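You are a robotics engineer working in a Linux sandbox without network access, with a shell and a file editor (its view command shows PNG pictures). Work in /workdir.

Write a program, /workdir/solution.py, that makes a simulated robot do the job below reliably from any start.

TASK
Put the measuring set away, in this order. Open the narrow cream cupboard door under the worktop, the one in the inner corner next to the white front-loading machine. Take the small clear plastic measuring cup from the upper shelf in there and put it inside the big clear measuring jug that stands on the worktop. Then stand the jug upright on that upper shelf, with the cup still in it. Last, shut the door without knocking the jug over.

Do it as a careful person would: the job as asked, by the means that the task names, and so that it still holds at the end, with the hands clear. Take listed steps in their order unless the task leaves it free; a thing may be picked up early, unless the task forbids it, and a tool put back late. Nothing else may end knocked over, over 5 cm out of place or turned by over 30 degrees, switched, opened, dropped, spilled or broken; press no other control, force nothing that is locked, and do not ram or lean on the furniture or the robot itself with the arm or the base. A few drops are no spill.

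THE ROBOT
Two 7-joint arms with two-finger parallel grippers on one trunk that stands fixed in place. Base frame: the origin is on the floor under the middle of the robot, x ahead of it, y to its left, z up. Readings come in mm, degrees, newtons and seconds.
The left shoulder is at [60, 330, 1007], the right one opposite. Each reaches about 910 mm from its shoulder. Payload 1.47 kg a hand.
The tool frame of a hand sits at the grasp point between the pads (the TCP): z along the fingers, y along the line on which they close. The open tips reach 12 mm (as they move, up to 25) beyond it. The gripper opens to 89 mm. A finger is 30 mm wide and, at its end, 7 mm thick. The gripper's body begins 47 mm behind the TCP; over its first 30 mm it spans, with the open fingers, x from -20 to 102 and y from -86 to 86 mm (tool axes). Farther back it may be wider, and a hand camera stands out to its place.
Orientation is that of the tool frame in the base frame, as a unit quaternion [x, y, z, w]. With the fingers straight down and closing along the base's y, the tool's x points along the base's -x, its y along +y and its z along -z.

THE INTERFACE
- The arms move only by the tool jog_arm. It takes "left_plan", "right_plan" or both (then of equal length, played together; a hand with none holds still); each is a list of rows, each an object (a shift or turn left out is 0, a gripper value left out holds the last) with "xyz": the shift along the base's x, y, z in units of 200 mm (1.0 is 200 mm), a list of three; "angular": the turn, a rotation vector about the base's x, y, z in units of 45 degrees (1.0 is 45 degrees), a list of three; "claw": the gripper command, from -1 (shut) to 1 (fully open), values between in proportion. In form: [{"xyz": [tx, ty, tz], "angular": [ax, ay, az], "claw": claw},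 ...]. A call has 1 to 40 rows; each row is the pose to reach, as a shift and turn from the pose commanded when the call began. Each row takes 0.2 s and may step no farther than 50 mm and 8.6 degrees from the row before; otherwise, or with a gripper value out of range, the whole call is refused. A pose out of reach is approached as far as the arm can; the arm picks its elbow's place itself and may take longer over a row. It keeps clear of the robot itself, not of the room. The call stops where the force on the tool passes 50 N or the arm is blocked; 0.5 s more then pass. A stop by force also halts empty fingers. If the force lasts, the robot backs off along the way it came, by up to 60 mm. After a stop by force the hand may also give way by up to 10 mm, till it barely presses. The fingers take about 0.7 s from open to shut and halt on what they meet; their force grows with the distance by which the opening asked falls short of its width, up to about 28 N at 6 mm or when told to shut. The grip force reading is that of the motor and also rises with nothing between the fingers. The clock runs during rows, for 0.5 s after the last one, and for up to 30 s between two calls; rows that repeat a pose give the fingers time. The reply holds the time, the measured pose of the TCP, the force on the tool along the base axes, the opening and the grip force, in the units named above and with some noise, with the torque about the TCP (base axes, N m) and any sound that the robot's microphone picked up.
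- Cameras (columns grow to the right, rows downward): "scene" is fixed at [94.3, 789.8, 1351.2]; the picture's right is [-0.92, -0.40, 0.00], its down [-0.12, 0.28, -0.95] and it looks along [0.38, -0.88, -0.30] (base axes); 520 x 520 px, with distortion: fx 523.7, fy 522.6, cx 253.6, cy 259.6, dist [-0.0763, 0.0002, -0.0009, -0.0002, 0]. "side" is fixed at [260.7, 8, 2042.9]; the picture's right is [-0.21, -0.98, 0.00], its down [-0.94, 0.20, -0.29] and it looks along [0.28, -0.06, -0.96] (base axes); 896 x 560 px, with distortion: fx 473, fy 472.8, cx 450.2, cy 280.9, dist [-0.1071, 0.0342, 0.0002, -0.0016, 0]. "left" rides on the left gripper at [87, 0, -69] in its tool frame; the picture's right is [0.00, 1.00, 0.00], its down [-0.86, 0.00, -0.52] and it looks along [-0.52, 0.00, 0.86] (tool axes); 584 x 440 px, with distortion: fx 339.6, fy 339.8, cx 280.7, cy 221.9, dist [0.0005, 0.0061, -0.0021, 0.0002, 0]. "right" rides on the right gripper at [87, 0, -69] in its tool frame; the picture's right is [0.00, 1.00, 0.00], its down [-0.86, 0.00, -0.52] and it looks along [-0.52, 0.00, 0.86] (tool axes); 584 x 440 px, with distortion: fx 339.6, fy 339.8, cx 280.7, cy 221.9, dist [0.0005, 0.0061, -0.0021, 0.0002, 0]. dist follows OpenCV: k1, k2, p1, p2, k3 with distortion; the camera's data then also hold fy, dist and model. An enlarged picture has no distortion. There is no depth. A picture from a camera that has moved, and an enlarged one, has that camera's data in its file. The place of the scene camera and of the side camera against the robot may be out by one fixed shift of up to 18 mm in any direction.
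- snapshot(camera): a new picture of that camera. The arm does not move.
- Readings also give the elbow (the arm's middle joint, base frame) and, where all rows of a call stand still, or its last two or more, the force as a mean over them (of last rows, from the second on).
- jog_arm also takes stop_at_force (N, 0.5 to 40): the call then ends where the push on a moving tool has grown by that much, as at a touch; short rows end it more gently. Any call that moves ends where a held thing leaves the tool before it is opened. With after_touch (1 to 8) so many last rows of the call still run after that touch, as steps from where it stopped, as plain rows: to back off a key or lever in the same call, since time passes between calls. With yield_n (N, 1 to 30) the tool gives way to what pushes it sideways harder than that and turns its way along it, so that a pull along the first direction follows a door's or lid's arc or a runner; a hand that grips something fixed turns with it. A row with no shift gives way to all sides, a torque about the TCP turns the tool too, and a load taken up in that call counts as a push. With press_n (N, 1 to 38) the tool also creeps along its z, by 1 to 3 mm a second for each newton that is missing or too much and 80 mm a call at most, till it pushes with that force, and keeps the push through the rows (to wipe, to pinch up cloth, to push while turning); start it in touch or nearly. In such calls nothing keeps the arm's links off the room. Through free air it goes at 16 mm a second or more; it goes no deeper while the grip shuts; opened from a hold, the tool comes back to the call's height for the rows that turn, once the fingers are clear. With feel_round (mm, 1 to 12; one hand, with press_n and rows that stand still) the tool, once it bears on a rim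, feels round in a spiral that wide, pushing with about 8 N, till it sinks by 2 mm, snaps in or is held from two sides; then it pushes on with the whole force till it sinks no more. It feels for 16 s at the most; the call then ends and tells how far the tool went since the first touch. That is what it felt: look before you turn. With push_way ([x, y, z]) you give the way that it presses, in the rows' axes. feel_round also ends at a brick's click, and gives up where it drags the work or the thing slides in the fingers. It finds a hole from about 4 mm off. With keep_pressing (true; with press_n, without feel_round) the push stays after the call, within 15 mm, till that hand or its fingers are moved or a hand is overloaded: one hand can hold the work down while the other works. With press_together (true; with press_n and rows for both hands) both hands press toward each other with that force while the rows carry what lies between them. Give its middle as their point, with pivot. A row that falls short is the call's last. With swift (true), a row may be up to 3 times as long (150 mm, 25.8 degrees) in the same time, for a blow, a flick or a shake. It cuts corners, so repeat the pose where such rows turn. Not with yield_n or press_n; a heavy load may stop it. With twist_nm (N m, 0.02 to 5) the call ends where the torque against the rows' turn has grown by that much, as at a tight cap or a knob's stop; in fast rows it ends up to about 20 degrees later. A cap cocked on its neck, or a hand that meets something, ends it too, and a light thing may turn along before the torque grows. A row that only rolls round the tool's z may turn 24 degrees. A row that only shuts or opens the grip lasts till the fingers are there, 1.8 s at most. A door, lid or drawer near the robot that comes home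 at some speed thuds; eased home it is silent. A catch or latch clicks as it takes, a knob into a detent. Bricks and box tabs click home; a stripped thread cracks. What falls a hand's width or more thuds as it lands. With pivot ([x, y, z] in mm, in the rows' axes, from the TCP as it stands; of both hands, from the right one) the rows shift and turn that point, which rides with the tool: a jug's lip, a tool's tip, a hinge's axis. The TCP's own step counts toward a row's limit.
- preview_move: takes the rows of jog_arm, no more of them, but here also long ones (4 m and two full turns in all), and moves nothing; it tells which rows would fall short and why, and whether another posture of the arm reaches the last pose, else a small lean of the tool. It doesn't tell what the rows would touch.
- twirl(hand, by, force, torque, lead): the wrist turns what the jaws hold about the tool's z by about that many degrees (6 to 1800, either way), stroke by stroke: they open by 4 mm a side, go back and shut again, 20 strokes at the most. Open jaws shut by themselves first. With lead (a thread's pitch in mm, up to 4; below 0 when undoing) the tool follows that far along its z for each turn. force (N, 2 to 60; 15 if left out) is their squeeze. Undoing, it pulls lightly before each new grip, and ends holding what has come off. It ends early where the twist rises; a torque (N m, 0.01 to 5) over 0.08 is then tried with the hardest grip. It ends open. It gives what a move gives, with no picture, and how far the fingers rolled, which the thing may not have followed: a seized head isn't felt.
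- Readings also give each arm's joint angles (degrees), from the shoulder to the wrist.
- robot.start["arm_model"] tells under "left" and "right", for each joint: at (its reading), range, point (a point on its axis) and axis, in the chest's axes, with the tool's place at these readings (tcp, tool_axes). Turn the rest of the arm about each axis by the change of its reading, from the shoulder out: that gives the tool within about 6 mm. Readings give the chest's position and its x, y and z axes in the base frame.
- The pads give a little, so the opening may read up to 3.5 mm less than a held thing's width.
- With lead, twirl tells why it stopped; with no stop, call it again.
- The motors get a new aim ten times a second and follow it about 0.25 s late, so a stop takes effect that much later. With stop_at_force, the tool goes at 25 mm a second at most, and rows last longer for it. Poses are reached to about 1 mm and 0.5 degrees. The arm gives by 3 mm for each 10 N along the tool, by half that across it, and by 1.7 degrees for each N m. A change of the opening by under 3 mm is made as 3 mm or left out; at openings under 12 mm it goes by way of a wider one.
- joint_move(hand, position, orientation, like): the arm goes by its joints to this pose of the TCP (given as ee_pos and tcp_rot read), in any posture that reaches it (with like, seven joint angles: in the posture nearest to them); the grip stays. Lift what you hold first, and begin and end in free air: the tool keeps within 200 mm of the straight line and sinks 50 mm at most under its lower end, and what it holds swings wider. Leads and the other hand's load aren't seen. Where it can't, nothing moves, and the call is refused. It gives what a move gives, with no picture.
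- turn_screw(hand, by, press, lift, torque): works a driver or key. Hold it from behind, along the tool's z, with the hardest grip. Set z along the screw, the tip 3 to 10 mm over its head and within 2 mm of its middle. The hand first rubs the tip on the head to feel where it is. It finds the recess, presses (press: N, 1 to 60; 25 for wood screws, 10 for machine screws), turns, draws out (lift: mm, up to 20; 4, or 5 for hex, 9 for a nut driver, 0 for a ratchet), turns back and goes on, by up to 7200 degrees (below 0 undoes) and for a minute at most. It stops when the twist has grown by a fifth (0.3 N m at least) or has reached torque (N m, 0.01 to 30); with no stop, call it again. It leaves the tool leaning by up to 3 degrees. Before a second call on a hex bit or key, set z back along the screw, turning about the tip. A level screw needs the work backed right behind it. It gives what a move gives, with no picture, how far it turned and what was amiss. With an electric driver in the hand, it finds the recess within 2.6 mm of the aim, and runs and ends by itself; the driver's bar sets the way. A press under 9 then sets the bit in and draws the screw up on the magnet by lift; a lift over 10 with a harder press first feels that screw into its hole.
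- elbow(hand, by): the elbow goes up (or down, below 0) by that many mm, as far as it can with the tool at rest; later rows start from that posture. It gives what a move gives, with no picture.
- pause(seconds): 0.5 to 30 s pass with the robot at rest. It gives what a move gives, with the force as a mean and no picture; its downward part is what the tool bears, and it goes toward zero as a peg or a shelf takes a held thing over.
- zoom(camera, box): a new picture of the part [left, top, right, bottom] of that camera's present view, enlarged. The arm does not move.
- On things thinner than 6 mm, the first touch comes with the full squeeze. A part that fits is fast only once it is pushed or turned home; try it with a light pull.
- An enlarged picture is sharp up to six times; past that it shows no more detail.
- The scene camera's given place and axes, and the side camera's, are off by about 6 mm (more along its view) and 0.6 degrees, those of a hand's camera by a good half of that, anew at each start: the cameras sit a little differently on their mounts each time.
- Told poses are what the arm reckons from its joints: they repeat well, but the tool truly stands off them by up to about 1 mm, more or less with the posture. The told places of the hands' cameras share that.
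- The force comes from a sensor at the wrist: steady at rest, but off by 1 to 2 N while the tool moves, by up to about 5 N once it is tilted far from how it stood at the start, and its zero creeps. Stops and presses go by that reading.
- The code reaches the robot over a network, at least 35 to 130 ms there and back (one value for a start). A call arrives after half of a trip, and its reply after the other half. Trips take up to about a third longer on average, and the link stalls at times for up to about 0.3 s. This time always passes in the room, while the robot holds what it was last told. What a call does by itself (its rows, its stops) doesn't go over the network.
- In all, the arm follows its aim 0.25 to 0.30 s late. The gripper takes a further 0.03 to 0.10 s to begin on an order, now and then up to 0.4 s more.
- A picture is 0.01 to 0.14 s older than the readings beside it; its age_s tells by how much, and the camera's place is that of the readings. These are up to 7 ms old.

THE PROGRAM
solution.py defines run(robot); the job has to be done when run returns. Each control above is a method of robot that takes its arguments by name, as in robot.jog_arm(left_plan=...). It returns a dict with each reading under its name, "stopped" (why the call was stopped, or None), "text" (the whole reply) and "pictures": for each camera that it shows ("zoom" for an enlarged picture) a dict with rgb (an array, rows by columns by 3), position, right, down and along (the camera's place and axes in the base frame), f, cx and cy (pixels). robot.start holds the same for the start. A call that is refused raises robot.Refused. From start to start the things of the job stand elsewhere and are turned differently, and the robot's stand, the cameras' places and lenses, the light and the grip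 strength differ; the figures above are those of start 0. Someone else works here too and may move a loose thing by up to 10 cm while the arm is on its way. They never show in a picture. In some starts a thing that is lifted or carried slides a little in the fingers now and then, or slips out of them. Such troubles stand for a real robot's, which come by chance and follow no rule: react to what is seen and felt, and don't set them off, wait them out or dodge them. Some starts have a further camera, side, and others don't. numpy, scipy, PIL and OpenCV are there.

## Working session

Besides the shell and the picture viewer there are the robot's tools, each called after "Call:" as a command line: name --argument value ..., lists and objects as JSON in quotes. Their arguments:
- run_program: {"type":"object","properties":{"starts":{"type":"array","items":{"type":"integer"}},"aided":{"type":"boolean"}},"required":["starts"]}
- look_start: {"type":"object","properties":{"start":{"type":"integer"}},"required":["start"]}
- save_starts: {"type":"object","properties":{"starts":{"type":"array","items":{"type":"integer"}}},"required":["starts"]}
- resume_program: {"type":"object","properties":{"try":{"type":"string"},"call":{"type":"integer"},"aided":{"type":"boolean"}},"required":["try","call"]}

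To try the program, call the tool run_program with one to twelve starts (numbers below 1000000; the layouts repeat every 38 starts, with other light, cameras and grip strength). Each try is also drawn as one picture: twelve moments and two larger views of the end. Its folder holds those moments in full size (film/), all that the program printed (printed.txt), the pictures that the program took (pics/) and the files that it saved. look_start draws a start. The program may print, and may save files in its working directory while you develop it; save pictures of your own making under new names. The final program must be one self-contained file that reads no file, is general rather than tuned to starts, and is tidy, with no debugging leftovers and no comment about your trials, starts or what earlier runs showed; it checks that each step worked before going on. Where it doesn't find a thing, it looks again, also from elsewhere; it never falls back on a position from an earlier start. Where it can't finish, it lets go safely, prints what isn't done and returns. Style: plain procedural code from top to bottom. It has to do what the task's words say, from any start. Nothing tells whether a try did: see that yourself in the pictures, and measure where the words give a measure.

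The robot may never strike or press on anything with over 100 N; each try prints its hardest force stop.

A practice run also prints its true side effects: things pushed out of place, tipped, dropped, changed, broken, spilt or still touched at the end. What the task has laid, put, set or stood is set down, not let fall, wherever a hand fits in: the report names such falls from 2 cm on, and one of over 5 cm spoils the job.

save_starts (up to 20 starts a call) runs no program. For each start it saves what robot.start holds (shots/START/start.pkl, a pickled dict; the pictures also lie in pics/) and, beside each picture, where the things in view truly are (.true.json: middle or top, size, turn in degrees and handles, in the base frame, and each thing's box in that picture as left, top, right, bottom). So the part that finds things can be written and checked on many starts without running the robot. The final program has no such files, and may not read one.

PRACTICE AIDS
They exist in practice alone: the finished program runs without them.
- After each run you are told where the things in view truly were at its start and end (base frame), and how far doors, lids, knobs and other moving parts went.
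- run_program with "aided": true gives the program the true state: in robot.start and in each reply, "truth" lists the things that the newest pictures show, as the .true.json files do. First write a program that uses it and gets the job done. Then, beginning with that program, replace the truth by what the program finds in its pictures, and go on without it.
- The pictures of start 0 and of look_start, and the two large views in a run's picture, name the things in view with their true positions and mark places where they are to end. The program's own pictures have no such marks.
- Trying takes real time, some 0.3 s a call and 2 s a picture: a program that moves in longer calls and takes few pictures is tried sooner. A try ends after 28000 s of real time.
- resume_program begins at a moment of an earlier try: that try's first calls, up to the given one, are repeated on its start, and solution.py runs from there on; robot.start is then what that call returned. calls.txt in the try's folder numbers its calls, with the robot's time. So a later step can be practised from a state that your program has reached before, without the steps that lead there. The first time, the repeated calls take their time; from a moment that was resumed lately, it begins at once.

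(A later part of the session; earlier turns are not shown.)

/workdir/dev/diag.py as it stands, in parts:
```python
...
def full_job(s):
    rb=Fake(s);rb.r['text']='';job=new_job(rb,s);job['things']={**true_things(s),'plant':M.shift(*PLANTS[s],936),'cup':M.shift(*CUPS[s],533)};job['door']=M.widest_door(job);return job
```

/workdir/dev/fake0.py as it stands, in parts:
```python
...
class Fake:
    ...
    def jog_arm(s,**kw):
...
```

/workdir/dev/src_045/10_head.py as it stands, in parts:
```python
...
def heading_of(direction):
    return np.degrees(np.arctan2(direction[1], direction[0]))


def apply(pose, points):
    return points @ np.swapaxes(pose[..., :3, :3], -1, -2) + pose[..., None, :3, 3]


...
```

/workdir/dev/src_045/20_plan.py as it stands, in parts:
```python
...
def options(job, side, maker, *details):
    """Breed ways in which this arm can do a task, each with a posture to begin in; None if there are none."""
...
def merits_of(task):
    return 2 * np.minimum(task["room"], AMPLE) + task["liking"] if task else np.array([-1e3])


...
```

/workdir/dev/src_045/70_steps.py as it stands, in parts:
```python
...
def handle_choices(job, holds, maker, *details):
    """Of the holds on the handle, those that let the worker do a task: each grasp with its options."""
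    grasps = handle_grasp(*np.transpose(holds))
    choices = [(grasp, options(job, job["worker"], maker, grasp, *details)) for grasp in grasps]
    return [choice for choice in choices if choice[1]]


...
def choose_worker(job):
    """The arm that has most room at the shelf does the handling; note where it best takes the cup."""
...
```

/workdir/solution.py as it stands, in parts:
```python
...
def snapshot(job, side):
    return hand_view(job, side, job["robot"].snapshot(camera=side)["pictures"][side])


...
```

Call:
resume_program --try "047_start171" --call 407 --aided true

```text
start 171: the program ran to its end; ended at 933 s after 5 calls; force stops 0; side effects: measuring jug tipped; measuring jug is still touched; picture: runs/048_start171/film.png
truly, at the start (base frame, mm): corner cupboard door middle [710.0, -84.0, 530.0], turned to 0.0 degrees (shut 0.0, open 72.0); measuring jug middle [523.0, -353.0, 1008.0], turned 120.0 degrees
truly, at the end (base frame, mm): corner cupboard door middle [666.0, 120.0, 530.0], turned to 69.8 degrees (shut 0.0, open 72.0); measuring jug middle [875.0, -388.0, 705.0], turned 125.0 degrees; potted thyme middle [691.0, -508.0, 1046.0], turned -135.0 degrees; tumble dryer start button middle [768.0, 126.0, 762.0], slid to -0.0 (shut 0.0, open 2.0)
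truly, parts that move: corner cupboard door turns from 0 (shut) to 72 (open) degrees: 0 at the start, 0 to 69.8 on the way, 69.8 at the end; tumble dryer start button slides from 0 (shut) to 2 (open) mm: -0 at the start, -0 to -0 on the way, -0 at the end; tumble dryer power button slides from 0 (shut) to 2 (open) mm: -0 at the start, -0 to -0 on the way, -0 at the end; tumble dryer programme dial turns from 0 (shut) to 300 (open) degrees: -0 at the start, -0 to -0 on the way, -0 at the end; dishwasher door turns from 0 (shut) to 88 (open) degrees: -0 at the start, -0 to -0 on the way, -0 at the end; washing machine start button slides from 0 (shut) to 2 (open) mm: -0 at the start, -0 to -0 on the way, -0 at the end; tumble dryer door turns from 0 (shut) to 100 (open) degrees: 0 at the start, 0 to 0 on the way, 0 at the end
stopped None
right_ee_pos [819.7, -307.4, 723.8]
right_tcp_rot [0.33, 0.645, -0.318, 0.611]
right_force [0.2, 1.9, -0.9]
right_moment [0.2, 0.15, -0.19]
right_finger_gap 22.0
right_joint angles [40.6, 106.4, -72.7, 44.7, -17.0, 50.8, -61.8]
clock: 932.3
left_ee_pos: [351.9, 493.8, 1327.0]
left_tcp_rot: [0.758, -0.629, 0.063, -0.158]
left_force: [0.6, -0.4, -0.3]
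left_moment: [0.05, 0.07, 0.02]
left_finger_gap: 88.9
left_finger_force: 0.1
left_joint angles: [22.3, -30.5, -24.6, 83.8, -22.0, 105.0, -89.9]
left_elbow: [-31.0, 391.0, 1284.1]
right_ee_pos: [819.7, -307.4, 723.8]
right_tcp_rot: [0.33, 0.645, -0.318, 0.611]
right_force: [0.2, 1.9, -0.9]
right_moment: [0.2, 0.15, -0.19]
right_finger_gap: 22.0
right_finger_force: 28.1
right_joint angles: [40.6, 106.4, -72.7, 44.7, -17.0, 50.8, -61.8]
right_elbow: [303.1, -188.0, 909.1]
right joints allow a turn about the tool's z of: [250.0, -120.0]
chest position: [-0.0, 0.1, 1007.0]
chest axes: [[1.0, 0.0, 0.0], [0.0, 1.0, 0.0], [0.0, 0.0, 1.0]]
stops so far: 1
right {'name': 'measuring jug', 'centre': [875.0, -388.0, 705.0], 'size': [173.0, 120.0, 145.0], 'yaw': 125.0, 'tilt': 172, 'foot_top_z': [622.0, 789.0], 'handles': [[831.0, -323.0, 687.0]]}
scene {'name': 'measuring jug', 'centre': [875.0, -388.0, 705.0], 'size': [173.0, 120.0, 145.0], 'yaw': 125.0, 'tilt': 172, 'foot_top_z': [621.0, 789.0], 'handles': [[830.0, -323.0, 687.0]]}
left {'name': 'measuring jug', 'centre': [875.0, -388.0, 705.0], 'size': [173.0, 120.0, 145.0], 'yaw': 125.0, 'tilt': 172, 'foot_top_z': [621.0, 789.0], 'handles': [[830.0, -323.0, 687.0]]}
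```

Call:
resume_program --try "047_start171" --call 408 --aided true

```text
start 171: the program ran to its end; ended at 937 s after 5 calls; force stops 0; side effects: measuring jug tipped; measuring jug is still touched; picture: runs/049_start171/film.png
truly, at the start (base frame, mm): corner cupboard door middle [710.0, -84.0, 530.0], turned to 0.0 degrees (shut 0.0, open 72.0); measuring jug middle [523.0, -353.0, 1008.0], turned 120.0 degrees
truly, at the end (base frame, mm): corner cupboard door middle [666.0, 120.0, 530.0], turned to 69.8 degrees (shut 0.0, open 72.0); egg water measure middle [887.0, -443.0, 571.0], turned -139.0 degrees; measuring jug middle [878.0, -398.0, 633.0], turned 123.0 degrees; potted thyme middle [691.0, -508.0, 1046.0], turned -135.0 degrees
truly, parts that move: corner cupboard door turns from 0 (shut) to 72 (open) degrees: 0 at the start, 0 to 69.8 on the way, 69.8 at the end; tumble dryer start button slides from 0 (shut) to 2 (open) mm: -0 at the start, -0 to -0 on the way, -0 at the end
stopped None
right_ee_pos [825.9, -320.0, 663.1]
right_tcp_rot [0.37, 0.715, -0.271, 0.528]
right_force [0.7, 1.4, -0.8]
right_moment [0.15, 0.19, -0.22]
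right_finger_gap 22.0
right_joint angles [31.7, 105.6, -64.6, 35.9, -13.1, 46.8, -68.1]
clock: 936.4
left_ee_pos: [352.0, 493.8, 1327.1]
left_tcp_rot: [0.758, -0.629, 0.063, -0.158]
left_force: [0.4, -0.4, -0.3]
left_moment: [0.04, 0.04, 0.01]
left_finger_gap: 88.9
left_finger_force: 0.1
left_joint angles: [22.3, -30.5, -24.6, 83.8, -22.0, 105.0, -89.9]
left_elbow: [-31.0, 391.0, 1284.1]
right_ee_pos: [825.9, -320.0, 663.1]
right_tcp_rot: [0.37, 0.715, -0.271, 0.528]
right_force: [0.7, 1.4, -0.8]
right_moment: [0.15, 0.19, -0.22]
right_finger_gap: 22.0
right_finger_force: 28.1
right_joint angles: [31.7, 105.6, -64.6, 35.9, -13.1, 46.8, -68.1]
right_elbow: [320.1, -225.0, 907.1]
right joints allow a turn about the tool's z of: [250.0, -110.0]
chest position: [-0.0, 0.1, 1007.0]
chest axes: [[1.0, 0.0, -0.0001], [0.0, 1.0, 0.0], [0.0001, 0.0, 1.0]]
stops so far: 1
right {'name': 'egg water measure', 'centre': [887.0, -443.0, 571.0], 'size': [46.0, 45.0, 75.0], 'yaw': -139.0, 'tilt': 1, 'foot_top_z': [533.0, 609.0]}
right {'name': 'measuring jug', 'centre': [878.0, -398.0, 633.0], 'size': [173.0, 120.0, 145.0], 'yaw': 123.0, 'tilt': 178, 'foot_top_z': [557.0, 708.0], 'handles': [[834.0, -331.0, 623.0]]}
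scene {'name': 'egg water measure', 'centre': [887.0, -443.0, 571.0], 'size': [46.0, 45.0, 75.0], 'yaw': -139.0, 'tilt': 1, 'foot_top_z': [533.0, 609.0]}
scene {'name': 'measuring jug', 'centre': [878.0, -398.0, 633.0], 'size': [173.0, 120.0, 145.0], 'yaw': 123.0, 'tilt': 178, 'foot_top_z': [557.0, 708.0], 'handles': [[834.0, -331.0, 623.0]]}
left {'name': 'egg water measure', 'centre': [887.0, -443.0, 571.0], 'size': [46.0, 45.0, 75.0], 'yaw': -139.0, 'tilt': 1, 'foot_top_z': [533.0, 609.0]}
left {'name': 'measuring jug', 'centre': [878.0, -398.0, 633.0], 'size': [173.0, 120.0, 145.0], 'yaw': 123.0, 'tilt': 178, 'foot_top_z': [557.0, 708.0], 'handles': [[834.0, -331.0, 623.0]]}
```

Call:
resume_program --try "047_start171" --call 409 --aided true

```text
start 171: the program ran to its end; ended at 944 s after 5 calls; force stops 0; side effects: measuring jug tipped; measuring jug is still touched; picture: runs/050_start171/film.png
truly, at the start (base frame, mm): corner cupboard door middle [710.0, -84.0, 530.0], turned to 0.0 degrees (shut 0.0, open 72.0); measuring jug middle [523.0, -353.0, 1008.0], turned 120.0 degrees
truly, at the end (base frame, mm): corner cupboard door middle [666.0, 120.0, 530.0], turned to 69.8 degrees (shut 0.0, open 72.0); egg water measure middle [828.0, -282.0, 553.0], turned -178.0 degrees; measuring jug middle [788.0, -254.0, 632.0], turned 128.0 degrees; tumble dryer start button middle [768.0, 126.0, 762.0], slid to -0.0 (shut 0.0, open 2.0); tumble dryer power button middle [725.0, 168.0, 762.0], slid to -0.0 (shut 0.0, open 2.0)
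truly, parts that move: corner cupboard door turns from 0 (shut) to 72 (open) degrees: 0 at the start, 0 to 69.8 on the way, 69.8 at the end; tumble dryer start button slides from 0 (shut) to 2 (open) mm: -0 at the start, -0 to -0 on the way, -0 at the end; tumble dryer power button slides from 0 (shut) to 2 (open) mm: -0 at the start, -0 to -0 on the way, -0 at the end
stopped None
right_ee_pos [729.4, -180.7, 663.2]
right_tcp_rot [0.34, 0.732, -0.247, 0.537]
right_force [0.6, 1.3, -1.0]
right_moment [0.1, 0.17, -0.19]
right_finger_gap 22.0
right_joint angles [64.2, 98.7, -61.3, 69.6, -9.3, 40.6, -64.1]
clock: 943.8
left_ee_pos: [351.9, 493.8, 1327.1]
left_tcp_rot: [0.758, -0.629, 0.063, -0.158]
left_force: [0.6, -0.4, -0.3]
left_moment: [0.05, 0.07, 0.02]
left_finger_gap: 88.9
left_finger_force: 0.1
left_joint angles: [22.3, -30.5, -24.6, 83.8, -22.0, 105.1, -89.9]
left_elbow: [-31.0, 391.0, 1284.1]
right_ee_pos: [729.4, -180.7, 663.2]
right_tcp_rot: [0.34, 0.732, -0.247, 0.537]
right_force: [0.6, 1.3, -1.0]
right_moment: [0.1, 0.17, -0.19]
right_finger_gap: 22.0
right_finger_force: 28.1
right_joint angles: [64.2, 98.7, -61.3, 69.6, -9.3, 40.6, -64.1]
right_elbow: [226.1, -93.0, 938.1]
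right joints allow a turn about the tool's z of: [260.0, -130.0]
chest position: [-0.0, 0.1, 1007.0]
chest axes: [[1.0, 0.0, 0.0], [0.0, 1.0, 0.0], [0.0, 0.0, 1.0]]
stops so far: 1
right {'name': 'egg water measure', 'centre': [828.0, -282.0, 553.0], 'size': [46.0, 45.0, 75.0], 'yaw': -178.0, 'tilt': 86, 'foot_top_z': [528.0, 578.0]}
right {'name': 'measuring jug', 'centre': [788.0, -254.0, 632.0], 'size': [173.0, 120.0, 145.0], 'yaw': 128.0, 'tilt': 178, 'foot_top_z': [557.0, 707.0], 'handles': [[738.0, -191.0, 623.0]]}
scene {'name': 'egg water measure', 'centre': [828.0, -282.0, 553.0], 'size': [46.0, 45.0, 75.0], 'yaw': -178.0, 'tilt': 86, 'foot_top_z': [528.0, 578.0]}
scene {'name': 'measuring jug', 'centre': [788.0, -254.0, 632.0], 'size': [173.0, 120.0, 145.0], 'yaw': 128.0, 'tilt': 178, 'foot_top_z': [557.0, 707.0], 'handles': [[738.0, -191.0, 623.0]]}
left {'name': 'egg water measure', 'centre': [828.0, -282.0, 553.0], 'size': [46.0, 45.0, 75.0], 'yaw': -178.0, 'tilt': 86, 'foot_top_z': [528.0, 578.0]}
left {'name': 'measuring jug', 'centre': [788.0, -254.0, 632.0], 'size': [173.0, 120.0, 145.0], 'yaw': 128.0, 'tilt': 178, 'foot_top_z': [557.0, 707.0], 'handles': [[738.0, -191.0, 623.0]]}
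```

```bash
cd /workdir && cp dev/main.py solution.py && md5sum solution.py
```

```text
46e568ed7577d357deb5f344f0640a38  solution.py
```

```bash
cd /workdir && md5sum solution.py dev/main.py && ls runs/048_start171/pics runs/049_start171/pics runs/050_start171/pics && cat dev/t36.py | head -60; echo ------; cat dev/spy.py | head -120; nproc; free -g | head -2
```

```text
46e568ed7577d357deb5f344f0640a38  solution.py
46e568ed7577d357deb5f344f0640a38  dev/main.py
runs/048_start171/pics:
456_right.json
456_right.png
457_scene.json
457_scene.png
458_left.json
458_left.png
459_zoom.json
459_zoom.png
460_zoom.json
460_zoom.png

runs/049_start171/pics:
458_right.json
458_right.png
459_scene.json
459_scene.png
460_left.json
460_left.png
461_zoom.json
461_zoom.png
462_zoom.json
462_zoom.png

runs/050_start171/pics:
459_right.json
459_right.png
460_scene.json
460_scene.png
461_left.json
461_left.png
462_zoom.json
462_zoom.png
463_zoom.json
463_zoom.png
import os;os.environ['OMP_NUM_THREADS']='1'
from diag import *
import sys
np.set_printoptions(precision=0,suppress=True,linewidth=200)
for s in map(int,sys.argv[1:]):
    job=full_job(s);job['random']=np.random.default_rng(s);job['sure']={};M.choose_worker(job);h=job['worker']
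    t=M.options(job,h,M.cup_side_task,job['things']['cup'])
    if M.merits_of(t).max()>=24: continue
    c=M.handle_choices(job,M.DRAWING_HOLDS,M.cover_task,-5);tag=''
    if not c and not t: c=M.handle_choices(job,M.DRAWING_HOLDS+[M.FINGERTIP_HOLD],M.cover_task,10);tag='slack'
    o=[]
    for g,k in c:
        b=np.argmax(M.merits_of(k));X=k['ways'][b]@np.linalg.inv(g);far=M.apply(X,np.array([[-60,0,145.3]]))[:,0]
        o.append(f"p{M.heading_of(-g[[0,2],2]):.0f} room {k['room'][b]:.0f}/{k['room'].max():.0f} over {far[7,2]-533-75:.0f} m {M.merits_of(k).max():.0f}")
    print(s,h,job['things']['cup'][:2,3],tag,' | '.join(o),flush=True)
------
"""Development only: logs calls, plans and fits of main.py."""
import os
os.environ['OMP_NUM_THREADS']='1'
import sys,time,pickle,numpy as np,cv2,traceback
import main as M, harness, data, sim, vis
np.set_printoptions(precision=1,suppress=True,linewidth=200)
def wrap(name,f):
    o=getattr(M,name);o=getattr(o,'orig',o)
    def g(*a,**k): return f(o,*a,**k)
    g.orig=o;g.__name__=name;setattr(M,name,g)
NODS=[]
KEY={'jug':'measuring jug','cup':'egg water measure'}
def true_line(job,name):
    t=job['robot'].T.get(KEY[name])
    if not t: return ''
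    c=M.apply(job['base'],np.array([t['centre']],float))[0];s=''
    if name=='jug':
        h=M.apply(job['base'],np.array(t['handles'],float))[0];a=M.heading_of(h-c);c=c-15.2*M.spin('z',a)[:3,0];s=f'yaw {a:.0f}'
    return f"| true {c[:2]} z {t['foot_top_z'][0]} {s} tilt {t['tilt']}"
def install():
    def best_fit(o,job,views,tint,edges,poses_of,ranges):
        r=o(job,views,tint,edges,poses_of,ranges);rb=job['robot'];rb.job=job;fr=sys._getframe(2);who=fr.f_code.co_name;name=fr.f_locals.get('name','')
        if who!='calibrate_camera':
            v=views[0];print(f'   FIT[{rb.n}] {who} {name} {r[0][:3,3]} yaw {M.heading_of(r[0][:,0]):.0f} tilt {np.degrees(np.arccos(r[0][2,2].clip(-1,1))):.0f} q {r[1]:.2f} share {r[2]:.2f}',true_line(job,name) if name else '')
            cv2.imwrite(f'f{rb.n:03d}.jpg',data.label(data.draw(v,edges,r[0]),f'{rb.n} {who} {r[1]:.2f}'))
            pickle.dump({**v,'truth':dict(rb.T),'room':job['room'],'fit':r,'name':name,'held':job['held'],'belief':dict(job['things']),'guess':fr.f_locals.get('guess'),'ranges':ranges,'tint':tint,'tool':fr.f_locals.get('tool')},open(f'w{rb.n:03d}_{who}.pkl','wb'))
        return r
    wrap('best_fit',best_fit)
    def measure(o,job,side):
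        h=job['held'];n=job['robot'].n;o(job,side)
        if job['robot'].n>n:
            import wv;T=M.tool_pose(job,side);g=np.linalg.inv(wv.held_truth(job['robot'].T[KEY['jug']],job['base'],T))@T
            print(f"   GRASP[{n+1}] moved {M.slippage(h[1],job['held'][1]):.0f} error {M.slippage(g,job['held'][1]):.0f} sure {job['sure']['jug']} true pads {(g@M.shift(z=10))[:3,3]} pitch {M.heading_of(-g[[0,2],2]):.0f}")
            if NODS:
                V=[]
                for a,b in NODS:
                    if a or b: M.glide(job,side,T@M.spin('x',a)@M.spin('y',b))
                    v=M.snapshot(job,side);U=M.tool_pose(job,side)
                    V.append({**v,'pose':np.linalg.inv(U)@v['pose'],'g':np.linalg.inv(wv.held_truth(job['robot'].T[KEY['jug']],job['base'],U))@U,'n':n,'tool':U,'before':h[1]})
                M.glide(job,side,T);pickle.dump(V,open(f'nod{n:03d}.pkl','wb'))
                if M.slippage(g,job['held'][1])>12: job['held']='jug',g;print('   (grasp set from truth)')
                job['sure']['jug']=True
    wrap('measure_grasp',measure)
    def plan(o,job,side,task):
        t=time.time();r=o(job,side,task);print('   route',side,len(task['room']),r and sim.route_least(job,side,r),round(time.time()-t,1));return r
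    wrap('plan_route',plan)
    def options(o,job,side,maker,*d):
        t=time.time();r=o(job,side,maker,*d);print('   options',side,maker.__name__,r and (len(r['room']),round(r['room'].max())),round(time.time()-t,1));return r
    wrap('options',options)
    def step(o,job,*a):
        n=o.__name__;job['robot'].job=job
        if n in('nest_cup','shelve_jug','shut_door','open_door','fetch_cup','lower_cup_into_jug','cover_and_draw'):
            pickle.dump({k:v for k,v in job.items() if k not in('robot','stock')},open(f"job{job['robot'].n:03d}_{n}.pkl",'wb'))
        print('>>',n,*[x for x in a if isinstance(x,(str,float,int))]);r=o(job,*a);print('<<',n,r);return r
    for n in 'survey search open_door nest_cup shelve_jug shut_door fetch_cup draw_cup_near cover_and_draw restage_jug set_aside pick lower lower_cup_into_jug lose_hold grip set_down'.split():
        if hasattr(M,n): wrap(n,step)
def go(robot,f=None):
    install();t=time.time();rb=harness.Log(robot)
    try: (f or M.run)(rb)
    except Exception: print('CRASH',traceback.format_exc())
    print('END real',round(time.time()-t),'clock',rb.job and rb.job['reading']['clock']);print(' '*3000)
2
               total        used        free      shared  buff/cache   available
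Mem:               3           0           3           0           0           3
```

```bash
cd /workdir/dev && python - <<'EOF'
import cv2,numpy as np,glob
ims=[]
for run in ('048','049','050'):
    fs=sorted(glob.glob(f'/workdir/runs/{run}_start171/pics/*_right.png'))[-1:]+sorted(glob.glob(f'/workdir/runs/{run}_start171/pics/*_zoom.png'))[-2:]
    print(fs)
    row=[cv2.resize(cv2.imread(f),(525,396)) for f in fs]
    cv2.putText(row[0],run,(5,20),0,.6,(0,255,255),2)
    ims.append(np.hstack(row))
cv2.imwrite('m1.png',np.vstack(ims))
EOF
```

```text
['/workdir/runs/048_start171/pics/456_right.png', '/workdir/runs/048_start171/pics/459_zoom.png', '/workdir/runs/048_start171/pics/460_zoom.png']
['/workdir/runs/049_start171/pics/458_right.png', '/workdir/runs/049_start171/pics/461_zoom.png', '/workdir/runs/049_start171/pics/462_zoom.png']
['/workdir/runs/050_start171/pics/459_right.png', '/workdir/runs/050_start171/pics/462_zoom.png', '/workdir/runs/050_start171/pics/463_zoom.png']
```

View /workdir/dev/m1.png

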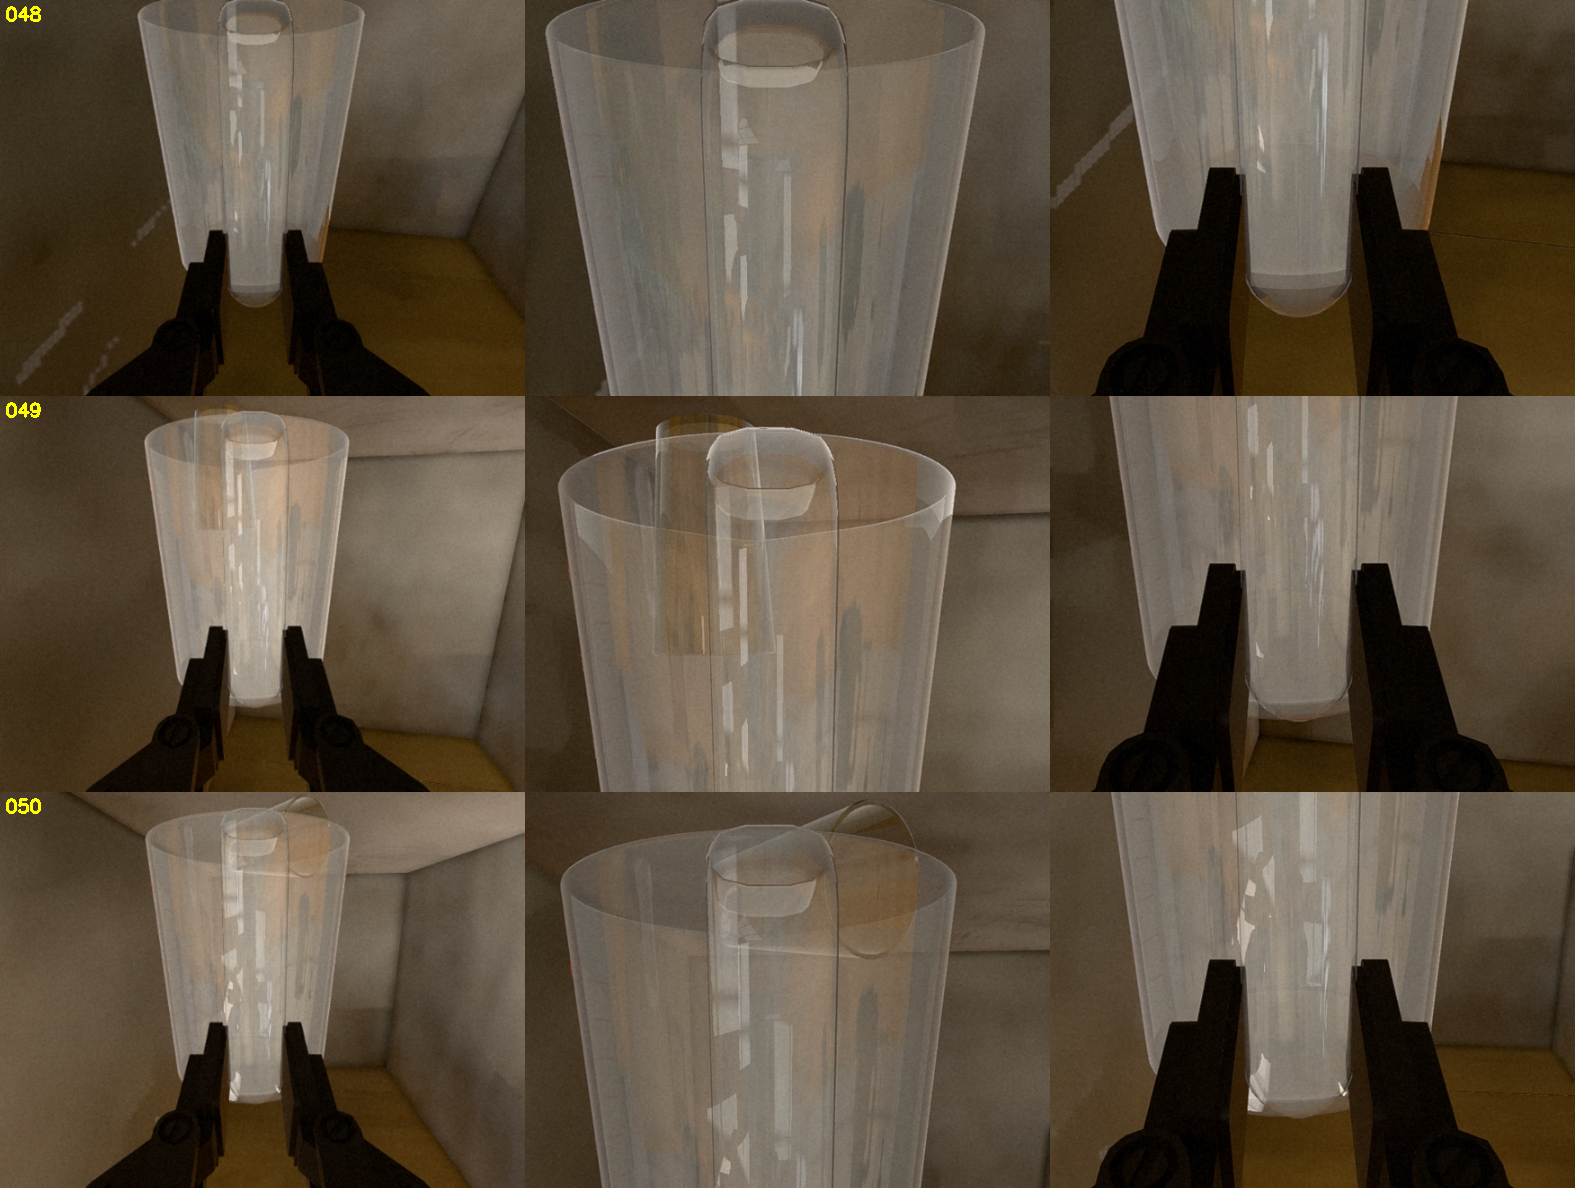

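```bash
cd /workdir && cat > dev/probe2.py <<'EOF'
import numpy as np
from scipy.spatial.transform import Rotation
DOWN = 8.0
def show(robot, tag):
    s = robot.snapshot(camera="right")
    print(tag, [(t["name"][:3], t["centre"], t["tilt"], t["foot_top_z"][0]) for t in s["truth"] if "measur" in t["name"]], s["right_force"])
def move(robot, d, n, turn=(0, 0, 0)):
    robot.jog_arm(right_plan=[{"xyz": (np.array(d) * (i + 1) / n / 200).tolist(), "angular": (np.array(turn) * (i + 1) / n / 45).tolist()} for i in range(n)], stop_at_force=8)
def run(robot):
    move(robot, (0, 0, -DOWN), 3)
    show(robot, "down")
    d = np.array([-96.5, 139.3, 0]); d /= np.linalg.norm(d)
    for step in (6, 6, 8, 10, 20, 40, 40, 40):
        move(robot, d * step, max(1, int(step / 8)))
        show(robot, step)
EOF
cp dev/probe2.py solution.py
```

```text
(no output)
```

Call:
resume_program --try "047_start171" --call 408 --aided true

```text
start 171: the program crashed; ended at 938 s after 2 calls; force stops 0; side effects: measuring jug tipped; measuring jug is still touched; picture: runs/051_start171/film.png
truly, at the start (base frame, mm): corner cupboard door middle [710.0, -84.0, 530.0], turned to 0.0 degrees (shut 0.0, open 72.0); measuring jug middle [523.0, -353.0, 1008.0], turned 120.0 degrees
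truly, at the end (base frame, mm): corner cupboard door middle [666.0, 120.0, 530.0], turned to 69.8 degrees (shut 0.0, open 72.0); egg water measure middle [889.0, -438.0, 572.0], turned -132.0 degrees; measuring jug middle [877.0, -395.0, 616.0], turned 124.0 degrees; potted thyme middle [691.0, -508.0, 1046.0], turned -135.0 degrees
truly, parts that move: corner cupboard door turns from 0 (shut) to 72 (open) degrees: 0 at the start, 0 to 69.8 on the way, 69.8 at the end; tumble dryer start button slides from 0 (shut) to 2 (open) mm: -0 at the start, -0 to -0 on the way, -0 at the end
Traceback (most recent call last):
  File "solution.py", line 11, in run
    show(robot, "down")
    ~~~~^^^^^^^^^^^^^^^
  File "solution.py", line 6, in show
    print(tag, [(t["name"][:3], t["centre"], t["tilt"], t["foot_top_z"][0]) for t in s["truth"] if "measur" in t["name"]], s["right_force"])
                                                                                                                           ~^^^^^^^^^^^^^^^
KeyError: 'right_force'
```

```bash
cd /workdir && cp dev/main.py solution.py && md5sum solution.py
```

```text
46e568ed7577d357deb5f344f0640a38  solution.py
```

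```bash
cd /workdir && sed -i 's/, s\["right_force"\])/)/' dev/probe2.py && cp dev/probe2.py solution.py
```

```text
(no output)
```

Call:
resume_program --try "047_start171" --call 408 --aided true

```text
start 171: the program ran to its end; ended at 950 s after 18 calls; force stops 0; side effects: measuring jug tipped; measuring jug is still touched; picture: runs/052_start171/film.png
truly, at the start (base frame, mm): corner cupboard door middle [710.0, -84.0, 530.0], turned to 0.0 degrees (shut 0.0, open 72.0); measuring jug middle [523.0, -353.0, 1008.0], turned 120.0 degrees
truly, at the end (base frame, mm): corner cupboard door middle [666.0, 120.0, 530.0], turned to 69.8 degrees (shut 0.0, open 72.0); egg water measure middle [809.0, -298.0, 573.0], turned -151.0 degrees; measuring jug middle [780.0, -255.0, 616.0], turned 124.0 degrees; tumble dryer start button middle [768.0, 126.0, 762.0], slid to -0.0 (shut 0.0, open 2.0); tumble dryer power button middle [725.0, 168.0, 762.0], slid to -0.0 (shut 0.0, open 2.0)
truly, parts that move: corner cupboard door turns from 0 (shut) to 72 (open) degrees: 0 at the start, 0 to 69.8 on the way, 69.8 at the end; tumble dryer start button slides from 0 (shut) to 2 (open) mm: -0 at the start, -0 to -0 on the way, -0 at the end; tumble dryer power button slides from 0 (shut) to 2 (open) mm: -0 at the start, -0 to -0 on the way, -0 at the end
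down [('egg', [889.0, -438.0, 572.0], 4, 532.0), ('mea', [877.0, -395.0, 616.0], 175, 536.0)]
6 [('egg', [888.0, -435.0, 572.0], 4, 532.0), ('mea', [873.0, -391.0, 615.0], 175, 536.0)]
6 [('egg', [886.0, -429.0, 572.0], 4, 532.0), ('mea', [870.0, -386.0, 615.0], 175, 536.0)]
8 [('egg', [883.0, -422.0, 572.0], 4, 532.0), ('mea', [865.0, -379.0, 616.0], 175, 536.0)]
10 [('egg', [879.0, -414.0, 572.0], 5, 532.0), ('mea', [860.0, -370.0, 616.0], 175, 536.0)]
20 [('egg', [870.0, -398.0, 572.0], 7, 532.0), ('mea', [848.0, -355.0, 616.0], 176, 537.0)]
40 [('egg', [854.0, -365.0, 573.0], 9, 531.0), ('mea', [825.0, -322.0, 616.0], 176, 537.0)]
40 [('egg', [832.0, -331.0, 573.0], 9, 531.0), ('mea', [803.0, -289.0, 616.0], 176, 537.0)]
40 [('egg', [809.0, -298.0, 573.0], 9, 532.0), ('mea', [780.0, -255.0, 616.0], 176, 537.0)]
```

```bash
cd /workdir && cp dev/main.py solution.py && md5sum solution.py
```

```text
46e568ed7577d357deb5f344f0640a38  solution.py
```

```bash
cd /workdir && python - <<'EOF'
s=open('dev/probe2.py').read()
s=s[:s.index('    for step in')]+'''    for up, step in ((0, 24), (6, 22), (4, 22), (3, 22), (3, 22), (3, 22), (3, 22), (3, 22), (3, 22)):
        if up:
            move(robot, (0, 0, up), 1)
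        move(robot, d * step, 3)
        show(robot, up)
'''
open('dev/probe3.py','w').write(s)
EOF
cp dev/probe3.py solution.py
```

```text
(no output)
```

Call:
resume_program --try "047_start171" --call 408 --aided true

```text
start 171: the program ran to its end; ended at 958 s after 28 calls; force stops 0; side effects: measuring jug tipped; measuring jug is still touched; picture: runs/053_start171/film.png
truly, at the start (base frame, mm): corner cupboard door middle [710.0, -84.0, 530.0], turned to 0.0 degrees (shut 0.0, open 72.0); measuring jug middle [523.0, -353.0, 1008.0], turned 120.0 degrees
truly, at the end (base frame, mm): corner cupboard door middle [666.0, 120.0, 530.0], turned to 69.8 degrees (shut 0.0, open 72.0); egg water measure middle [810.0, -317.0, 553.0], turned -135.0 degrees; measuring jug middle [764.0, -233.0, 650.0], turned 124.0 degrees; top corner cupboard shelf top [929.0, -302.0, 533.0], turned -135.0 degrees; tumble dryer start button middle [768.0, 126.0, 762.0], slid to -0.0 (shut 0.0, open 2.0); tumble dryer power button middle [725.0, 168.0, 762.0], slid to -0.0 (shut 0.0, open 2.0)
truly, parts that move: corner cupboard door turns from 0 (shut) to 72 (open) degrees: 0 at the start, 0 to 69.8 on the way, 69.8 at the end; tumble dryer start button slides from 0 (shut) to 2 (open) mm: -0 at the start, -0 to -0 on the way, -0 at the end; tumble dryer power button slides from 0 (shut) to 2 (open) mm: -0 at the start, -0 to -0 on the way, -0 at the end
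down [('egg', [890.0, -438.0, 571.0], 1, 533.0), ('mea', [878.0, -396.0, 621.0], 179, 547.0)]
0 [('egg', [885.0, -422.0, 572.0], 7, 531.0), ('mea', [864.0, -377.0, 621.0], 179, 547.0)]
6 [('egg', [882.0, -405.0, 573.0], 12, 530.0), ('mea', [852.0, -359.0, 627.0], 179, 553.0)]
4 [('egg', [871.0, -387.0, 573.0], 12, 531.0), ('mea', [839.0, -341.0, 631.0], 179, 557.0)]
3 [('egg', [858.0, -370.0, 574.0], 14, 531.0), ('mea', [827.0, -323.0, 634.0], 179, 560.0)]
3 [('egg', [847.0, -352.0, 574.0], 14, 531.0), ('mea', [815.0, -304.0, 637.0], 179, 563.0)]
3 [('egg', [817.0, -319.0, 553.0], 85, 524.0), ('mea', [802.0, -286.0, 640.0], 179, 566.0)]
3 [('egg', [814.0, -322.0, 553.0], 86, 527.0), ('mea', [789.0, -269.0, 643.0], 179, 569.0)]
3 [('egg', [814.0, -321.0, 553.0], 86, 527.0), ('mea', [777.0, -250.0, 647.0], 179, 573.0)]
3 [('egg', [810.0, -317.0, 553.0], 86, 527.0), ('mea', [764.0, -233.0, 650.0], 179, 576.0)]
```

```bash
cd /workdir && cp dev/main.py solution.py && md5sum solution.py
```

```text
46e568ed7577d357deb5f344f0640a38  solution.py
```

```bash
cd /workdir/dev && cat diag.py | head -50; cat ed.py; cat t40.py | head -80; grep -n "16" src/60_ways.py
```

```text
from sim import *
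import inspect,re
src=inspect.getsource(M.margins).replace('def margins','def parts').replace('least = np.min([','least = np.array([').replace('0.08)], 0)','0.08)])').replace('return least.reshape(postures.shape[:2])','return least.reshape((7,)+postures.shape[:2]),room.reshape(postures.shape[:2]+(-1,))')
exec(src,M.__dict__)
NAMES='room trunk other self1 self2 limit ease'.split()
def why(job,side,maker,*details,n=4):
    L=M.LEAST;M.LEAST=-500
    task=M.options_alone(job,side,maker,*details);M.LEAST=L
    if not task: print('none');return
    other=M.SIDES[side=='left'];P,l=M.parking_postures(job,job['random'].random((200,7)),other)
    job={**job,'reading':{**job['reading'],other+'_joint angles':P[np.argmax(l)]}}
    o=np.argsort(-task['room'])[:n]
    post,e=M.follow(job['arms'][side],task['begins'][o],task['ways'][o])
    p,room=M.parts(job,side,post,e,task['gap'],task['load'],task['door'],task['busy'])
    for i,k in enumerate(o):
        X=task['ways'][k,task['key']]
        print(side,round(task['room'][k]),' '.join(f'{NAMES[j]}={p[j,i].min():.0f}@{p[j,i].argmin()}' for j in range(7)),'ball',room[i].min(0).argmin(),'p',np.round(X[:3,3]).tolist(),'z',np.round(X[:3,2],2).tolist(),np.round(post[i,task['key']]).astype(int).tolist())
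from cups import *
def full_job(s):
    rb=Fake(s);rb.r['text']='';job=new_job(rb,s);job['things']={**true_things(s),'plant':M.shift(*PLANTS[s],936),'cup':M.shift(*CUPS[s],533)};job['door']=M.widest_door(job);return job
"""put(file, text): replace the top-level functions defined in text; drop(file, names); sub(file, old, new)"""
import re,subprocess
def span(s,name):
    m=re.search(r'^def '+name+r'\(',s,re.M)
    if not m: return None
    n=re.search(r'^(def |# ----|[A-Z_]+[ ,])',s[m.end():],re.M)
    return m.start(),(m.end()+n.start() if n else len(s))
def path(f):
    import glob;return glob.glob('/workdir/dev/src/'+f+'*')[0]
def put(f,text,after=None):
    p=path(f);s=open(p).read();last=after
    for part in re.split(r'^(?=def )',text,flags=re.M)[1:]:
        name=re.match(r'def (\w+)',part).group(1);part=part.rstrip()+'\n\n\n';sp=span(s,name)
        if sp is None: e=span(s,last)[1] if last else len(s);sp=(e,e)
        s=s[:sp[0]]+part+s[sp[1]:];last=name
    open(p,'w').write(s);build()
def drop(f,*names):
    p=path(f);s=open(p).read()
    for n in names: a,b=span(s,n);s=s[:a]+s[b:]
    open(p,'w').write(s);build()
def sub(f,old,new):
    p=path(f);s=open(p).read();assert old in s,old;open(p,'w').write(s.replace(old,new));build()
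def build(): subprocess.run('/workdir/dev/build.sh')
from t39 import *
def variant(P=25,tilt=-35,pull=17,low=-5,h=16,ease=.08):
    exec(MS.replace('0.08)',f'{ease})'),M.__dict__);exec(PS.replace('0.08)',f'{ease})'),M.__dict__)
    c=CS.replace('short, over = spread(','short, over, pull = spread(').replace('(0, play), (18, 50))',f'(0, max({P}**2-aside**2,0)**.5), (18, 50), (0,1))').replace('(-25, 20), (-5, 25)',f'({tilt}, 20), ({low}, 25)')
    c=c.replace('(short + np.maximum(90 - height, 0) ** 2 / 550) * (part == 0)',f'(short+pull*(play+{pull}-short)*np.array([0,.15,.65,1]+[0]*10))*(part==0)').replace('[16] * 9',f'[{h}] * 9').replace('height - 16',f'height - {h}')
    exec(c,M.__dict__);M.DICE=11
for s in map(int,sys.argv[1].split(',')):
  job=full_job(s);job['random']=np.random.default_rng(s);job['sure']={};M.choose_worker(job);h=job['worker']
  for a in sys.argv[2:]:
    hold,kw=eval(a);variant(**kw);t=time.time();print(s,a,polish(job,h,M.handle_grasp(*hold),60),flush=True)
56:        dice, (-60, 60), (-1, 1), (40, 90), (0, 2), (0, 2), (-160, 160), (-1, 1))
82:    height = np.array([CUP_HEIGHT, 48, 26] + [16] * 9 + [52, CUP_HEIGHT])
86:        tilt = np.where((16 < height) & (height < 50), high_tilt, low_tilt)
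90:        tilt = low_tilt + (high_tilt - low_tilt) * np.minimum(height - 16, 76) / 76
101:                     load_balls("jug", grasp) - [0, 0, 0, 16], busy=("cup", "jug"), slack=slack * deepest)
```

```bash
cd /workdir/dev && cat > t41.py <<'EOF'
import os;os.environ['OMP_NUM_THREADS']='1'
from diag import *
import sys
np.set_printoptions(precision=0,suppress=True,linewidth=200)
CS=inspect.getsource(M.cover_task)
def variant(h):
    exec(CS.replace('[16] * 9',f'[{h}] * 9').replace('(16 < height)',f'({h} < height)').replace('height - 16, 76) / 76',f'height - {h}, {92-h}) / {92-h}'),M.__dict__)
for s in map(int,sys.argv[1:]):
    job=full_job(s);job['random']=np.random.default_rng(s);job['sure']={};M.choose_worker(job);h=job['worker']
    t=M.options(job,h,M.cup_side_task,job['things']['cup'])
    if M.merits_of(t).max()>=24: continue
    for H in (16,8):
        variant(H)
        c=M.handle_choices(job,M.DRAWING_HOLDS,M.cover_task,-5);tag=''
        if not c and not t: c=M.handle_choices(job,M.DRAWING_HOLDS+[M.FINGERTIP_HOLD],M.cover_task,10);tag='slack'
        o=[]
        for g,k in c:
            b=np.argmax(M.merits_of(k));X=k['ways'][b]@np.linalg.inv(g);far=M.apply(X,np.array([[-60,0,145.3]]))[:,0]
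            tilt=np.degrees(np.arcsin(X[11,2,0]))
            o.append(f"p{M.heading_of(-g[[0,2],2]):.0f} room {k['room'][b]:.0f}/{k['room'].max():.0f} tilt {tilt:.0f} m {M.merits_of(k).max():.0f}")
        print(s,H,h,job['things']['cup'][:2,3],tag,' | '.join(o),flush=True)
EOF
(python t41.py $(seq 0 2 37) > o1.txt 2>&1 &) ; timeout 560 python t41.py $(seq 1 2 37) > o2.txt 2>&1; sleep 5; cat o1.txt o2.txt | sort -n -s -k1,1
```

```text
2 16 right [ 296. -218.] slack p-6 room 17/18 tilt 1 m 57 | p-15 room 31/35 tilt -3 m 87
2 8 right [ 296. -218.] slack p-6 room 13/16 tilt 2 m 35 | p-15 room 29/32 tilt -3 m 81
5 16 right [ 296. -106.]  p25 room 33/43 tilt 25 m 118 | p10 room 44/44 tilt 15 m 119 | p-6 room 34/42 tilt 6 m 118
5 8 right [ 296. -106.]  p25 room 33/37 tilt 24 m 118 | p10 room 38/41 tilt 16 m 119 | p-6 room 35/42 tilt 8 m 117
6 16 right [ 315. -308.]  p25 room 29/29 tilt 22 m 113 | p10 room 31/32 tilt 15 m 116 | p-6 room 30/34 tilt 5 m 112
6 8 right [ 315. -308.]  p25 room 29/29 tilt 24 m 112 | p10 room 30/31 tilt 16 m 118 | p-6 room 31/32 tilt 6 m 114
7 16 right [293. -89.]  p25 room 34/44 tilt 25 m 111 | p10 room 32/43 tilt 13 m 119 | p-6 room 32/41 tilt 8 m 116
7 8 right [293. -89.]  p25 room 35/36 tilt 25 m 117 | p10 room 35/41 tilt 16 m 118 | p-6 room 32/39 tilt 7 m 118
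8 16 right [ 293. -308.]  p25 room 29/29 tilt 22 m 111 | p10 room 30/32 tilt 15 m 117 | p-6 room 31/35 tilt 5 m 116
8 8 right [ 293. -308.]  p25 room 28/29 tilt 24 m 115 | p10 room 30/32 tilt 18 m 118 | p-6 room 30/34 tilt 7 m 117
9 16 right [ 349. -306.] slack 
9 8 right [ 349. -306.] slack 
10 16 right [ 379. -219.]  p25 room 24/25 tilt 23 m 94 | p10 room 31/35 tilt 13 m 118 | p-6 room 27/27 tilt 4 m 109
10 8 right [ 379. -219.]  p25 room 28/30 tilt 25 m 99 | p10 room 29/32 tilt 15 m 113 | p-6 room 25/27 tilt 5 m 98
11 16 right [119. -50.]  p25 room 30/34 tilt 4 m 119 | p10 room 32/34 tilt 7 m 119 | p-6 room 33/34 tilt 6 m 119
11 8 right [119. -50.]  p25 room 30/33 tilt 9 m 119 | p10 room 30/34 tilt 10 m 119 | p-6 room 31/34 tilt 5 m 119
12 16 right [ 328. -281.]  p25 room 17/22 tilt 22 m 71 | p10 room 22/28 tilt 15 m 96 | p-6 room 32/35 tilt 5 m 106
12 8 right [ 328. -281.]  p25 room 17/23 tilt 23 m 72 | p10 room 29/29 tilt 15 m 96 | p-6 room 29/36 tilt 7 m 104
13 16 left [ 293. -120.]  p25 room 30/38 tilt 22 m 118 | p10 room 30/38 tilt 21 m 118 | p-6 room 30/36 tilt 8 m 116
13 8 left [ 293. -120.]  p25 room 32/37 tilt 24 m 118 | p10 room 31/41 tilt 18 m 119 | p-6 room 36/42 tilt 7 m 118
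14 16 right [ 340. -244.]  p25 room 31/39 tilt 23 m 106 | p10 room 33/38 tilt 15 m 113 | p-6 room 32/33 tilt 4 m 111
14 8 right [ 340. -244.]  p25 room 33/37 tilt 24 m 115 | p10 room 34/38 tilt 16 m 115 | p-6 room 22/32 tilt 5 m 94
15 16 right [ 209. -319.]  p25 room 29/29 tilt 23 m 116 | p10 room 30/32 tilt 16 m 118 | p-6 room 31/34 tilt 11 m 118
15 8 right [ 209. -319.]  p25 room 28/29 tilt 24 m 113 | p10 room 30/30 tilt 18 m 117 | p-6 room 30/33 tilt 9 m 119
16 16 right [ 337. -127.]  p25 room 28/39 tilt 21 m 114 | p10 room 32/38 tilt 13 m 119 | p-6 room 33/36 tilt 5 m 117
16 8 right [ 337. -127.]  p25 room 32/35 tilt 24 m 114 | p10 room 38/39 tilt 16 m 118 | p-6 room 30/35 tilt 7 m 113
17 16 right [ 222. -315.]  p25 room 29/29 tilt 22 m 115 | p10 room 31/32 tilt 17 m 117 | p-6 room 30/35 tilt 11 m 117
17 8 right [ 222. -315.]  p25 room 29/29 tilt 24 m 115 | p10 room 30/32 tilt 16 m 117 | p-6 room 29/35 tilt 15 m 114
18 16 right [ 351. -224.]  p25 room 29/40 tilt 23 m 93 | p10 room 30/36 tilt 13 m 109 | p-6 room 28/33 tilt 4 m 100
18 8 right [ 351. -224.]  p25 room 31/33 tilt 24 m 118 | p10 room 30/36 tilt 16 m 118 | p-6 room 27/30 tilt 6 m 101
19 16 right [ 388. -310.] slack p-15 room 14/14 tilt 3 m 67
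19 8 right [ 388. -310.] slack p-15 room 11/13 tilt 3 m 57
21 16 right [  97. -105.]  p25 room 38/58 tilt 21 m 115 | p10 room 30/58 tilt 12 m 118 | p-6 room 30/56 tilt 10 m 119
21 8 right [  97. -105.]  p25 room 32/42 tilt 13 m 118 | p10 room 33/42 tilt 12 m 119 | p-6 room 33/42 tilt 12 m 119
23 16 right [ 308. -306.]  p25 room 29/29 tilt 22 m 112 | p10 room 30/32 tilt 15 m 116 | p-6 room 31/33 tilt 6 m 115
23 8 right [ 308. -306.]  p25 room 28/29 tilt 24 m 102 | p10 room 31/32 tilt 15 m 116 | p-6 room 31/34 tilt 7 m 117
27 16 right [ 331. -130.]  p25 room 33/37 tilt 23 m 117 | p10 room 37/39 tilt 15 m 119 | p-6 room 32/36 tilt 4 m 117
27 8 right [ 331. -130.]  p25 room 32/34 tilt 24 m 115 | p10 room 31/36 tilt 17 m 118 | p-6 room 32/37 tilt 6 m 117
28 16 right [ 242. -124.]  p25 room 32/39 tilt 24 m 113 | p10 room 31/45 tilt 18 m 116 | p-6 room 38/47 tilt 9 m 116
28 8 right [ 242. -124.]  p25 room 33/36 tilt 25 m 112 | p10 room 37/39 tilt 16 m 115 | p-6 room 32/42 tilt 10 m 113
31 16 right [ 291. -166.]  p25 room 33/38 tilt 23 m 116 | p10 room 41/42 tilt 14 m 119 | p-6 room 32/44 tilt 7 m 116
31 8 right [ 291. -166.]  p25 room 27/34 tilt 24 m 110 | p10 room 30/41 tilt 17 m 117 | p-6 room 30/37 tilt 7 m 116
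32 16 right [ 281. -328.]  p25 room 17/17 tilt 20 m 140 | p10 room 19/20 tilt 20 m 145
32 8 right [ 281. -328.]  p25 room 11/17 tilt 21 m 127 | p10 room 18/20 tilt 22 m 131
35 16 right [ 291. -100.]  p25 room 31/45 tilt 23 m 117 | p10 room 36/44 tilt 17 m 118 | p-6 room 37/46 tilt 7 m 117
35 8 right [ 291. -100.]  p25 room 35/37 tilt 25 m 103 | p10 room 30/41 tilt 21 m 115 | p-6 room 38/42 tilt 7 m 115
36 16 right [210. -84.]  p25 room 32/41 tilt 22 m 113 | p10 room 31/45 tilt 21 m 115 | p-6 room 36/58 tilt 2 m 115
36 8 right [210. -84.]  p25 room 31/36 tilt 24 m 117 | p10 room 37/38 tilt 16 m 119 | p-6 room 32/42 tilt 12 m 117
```

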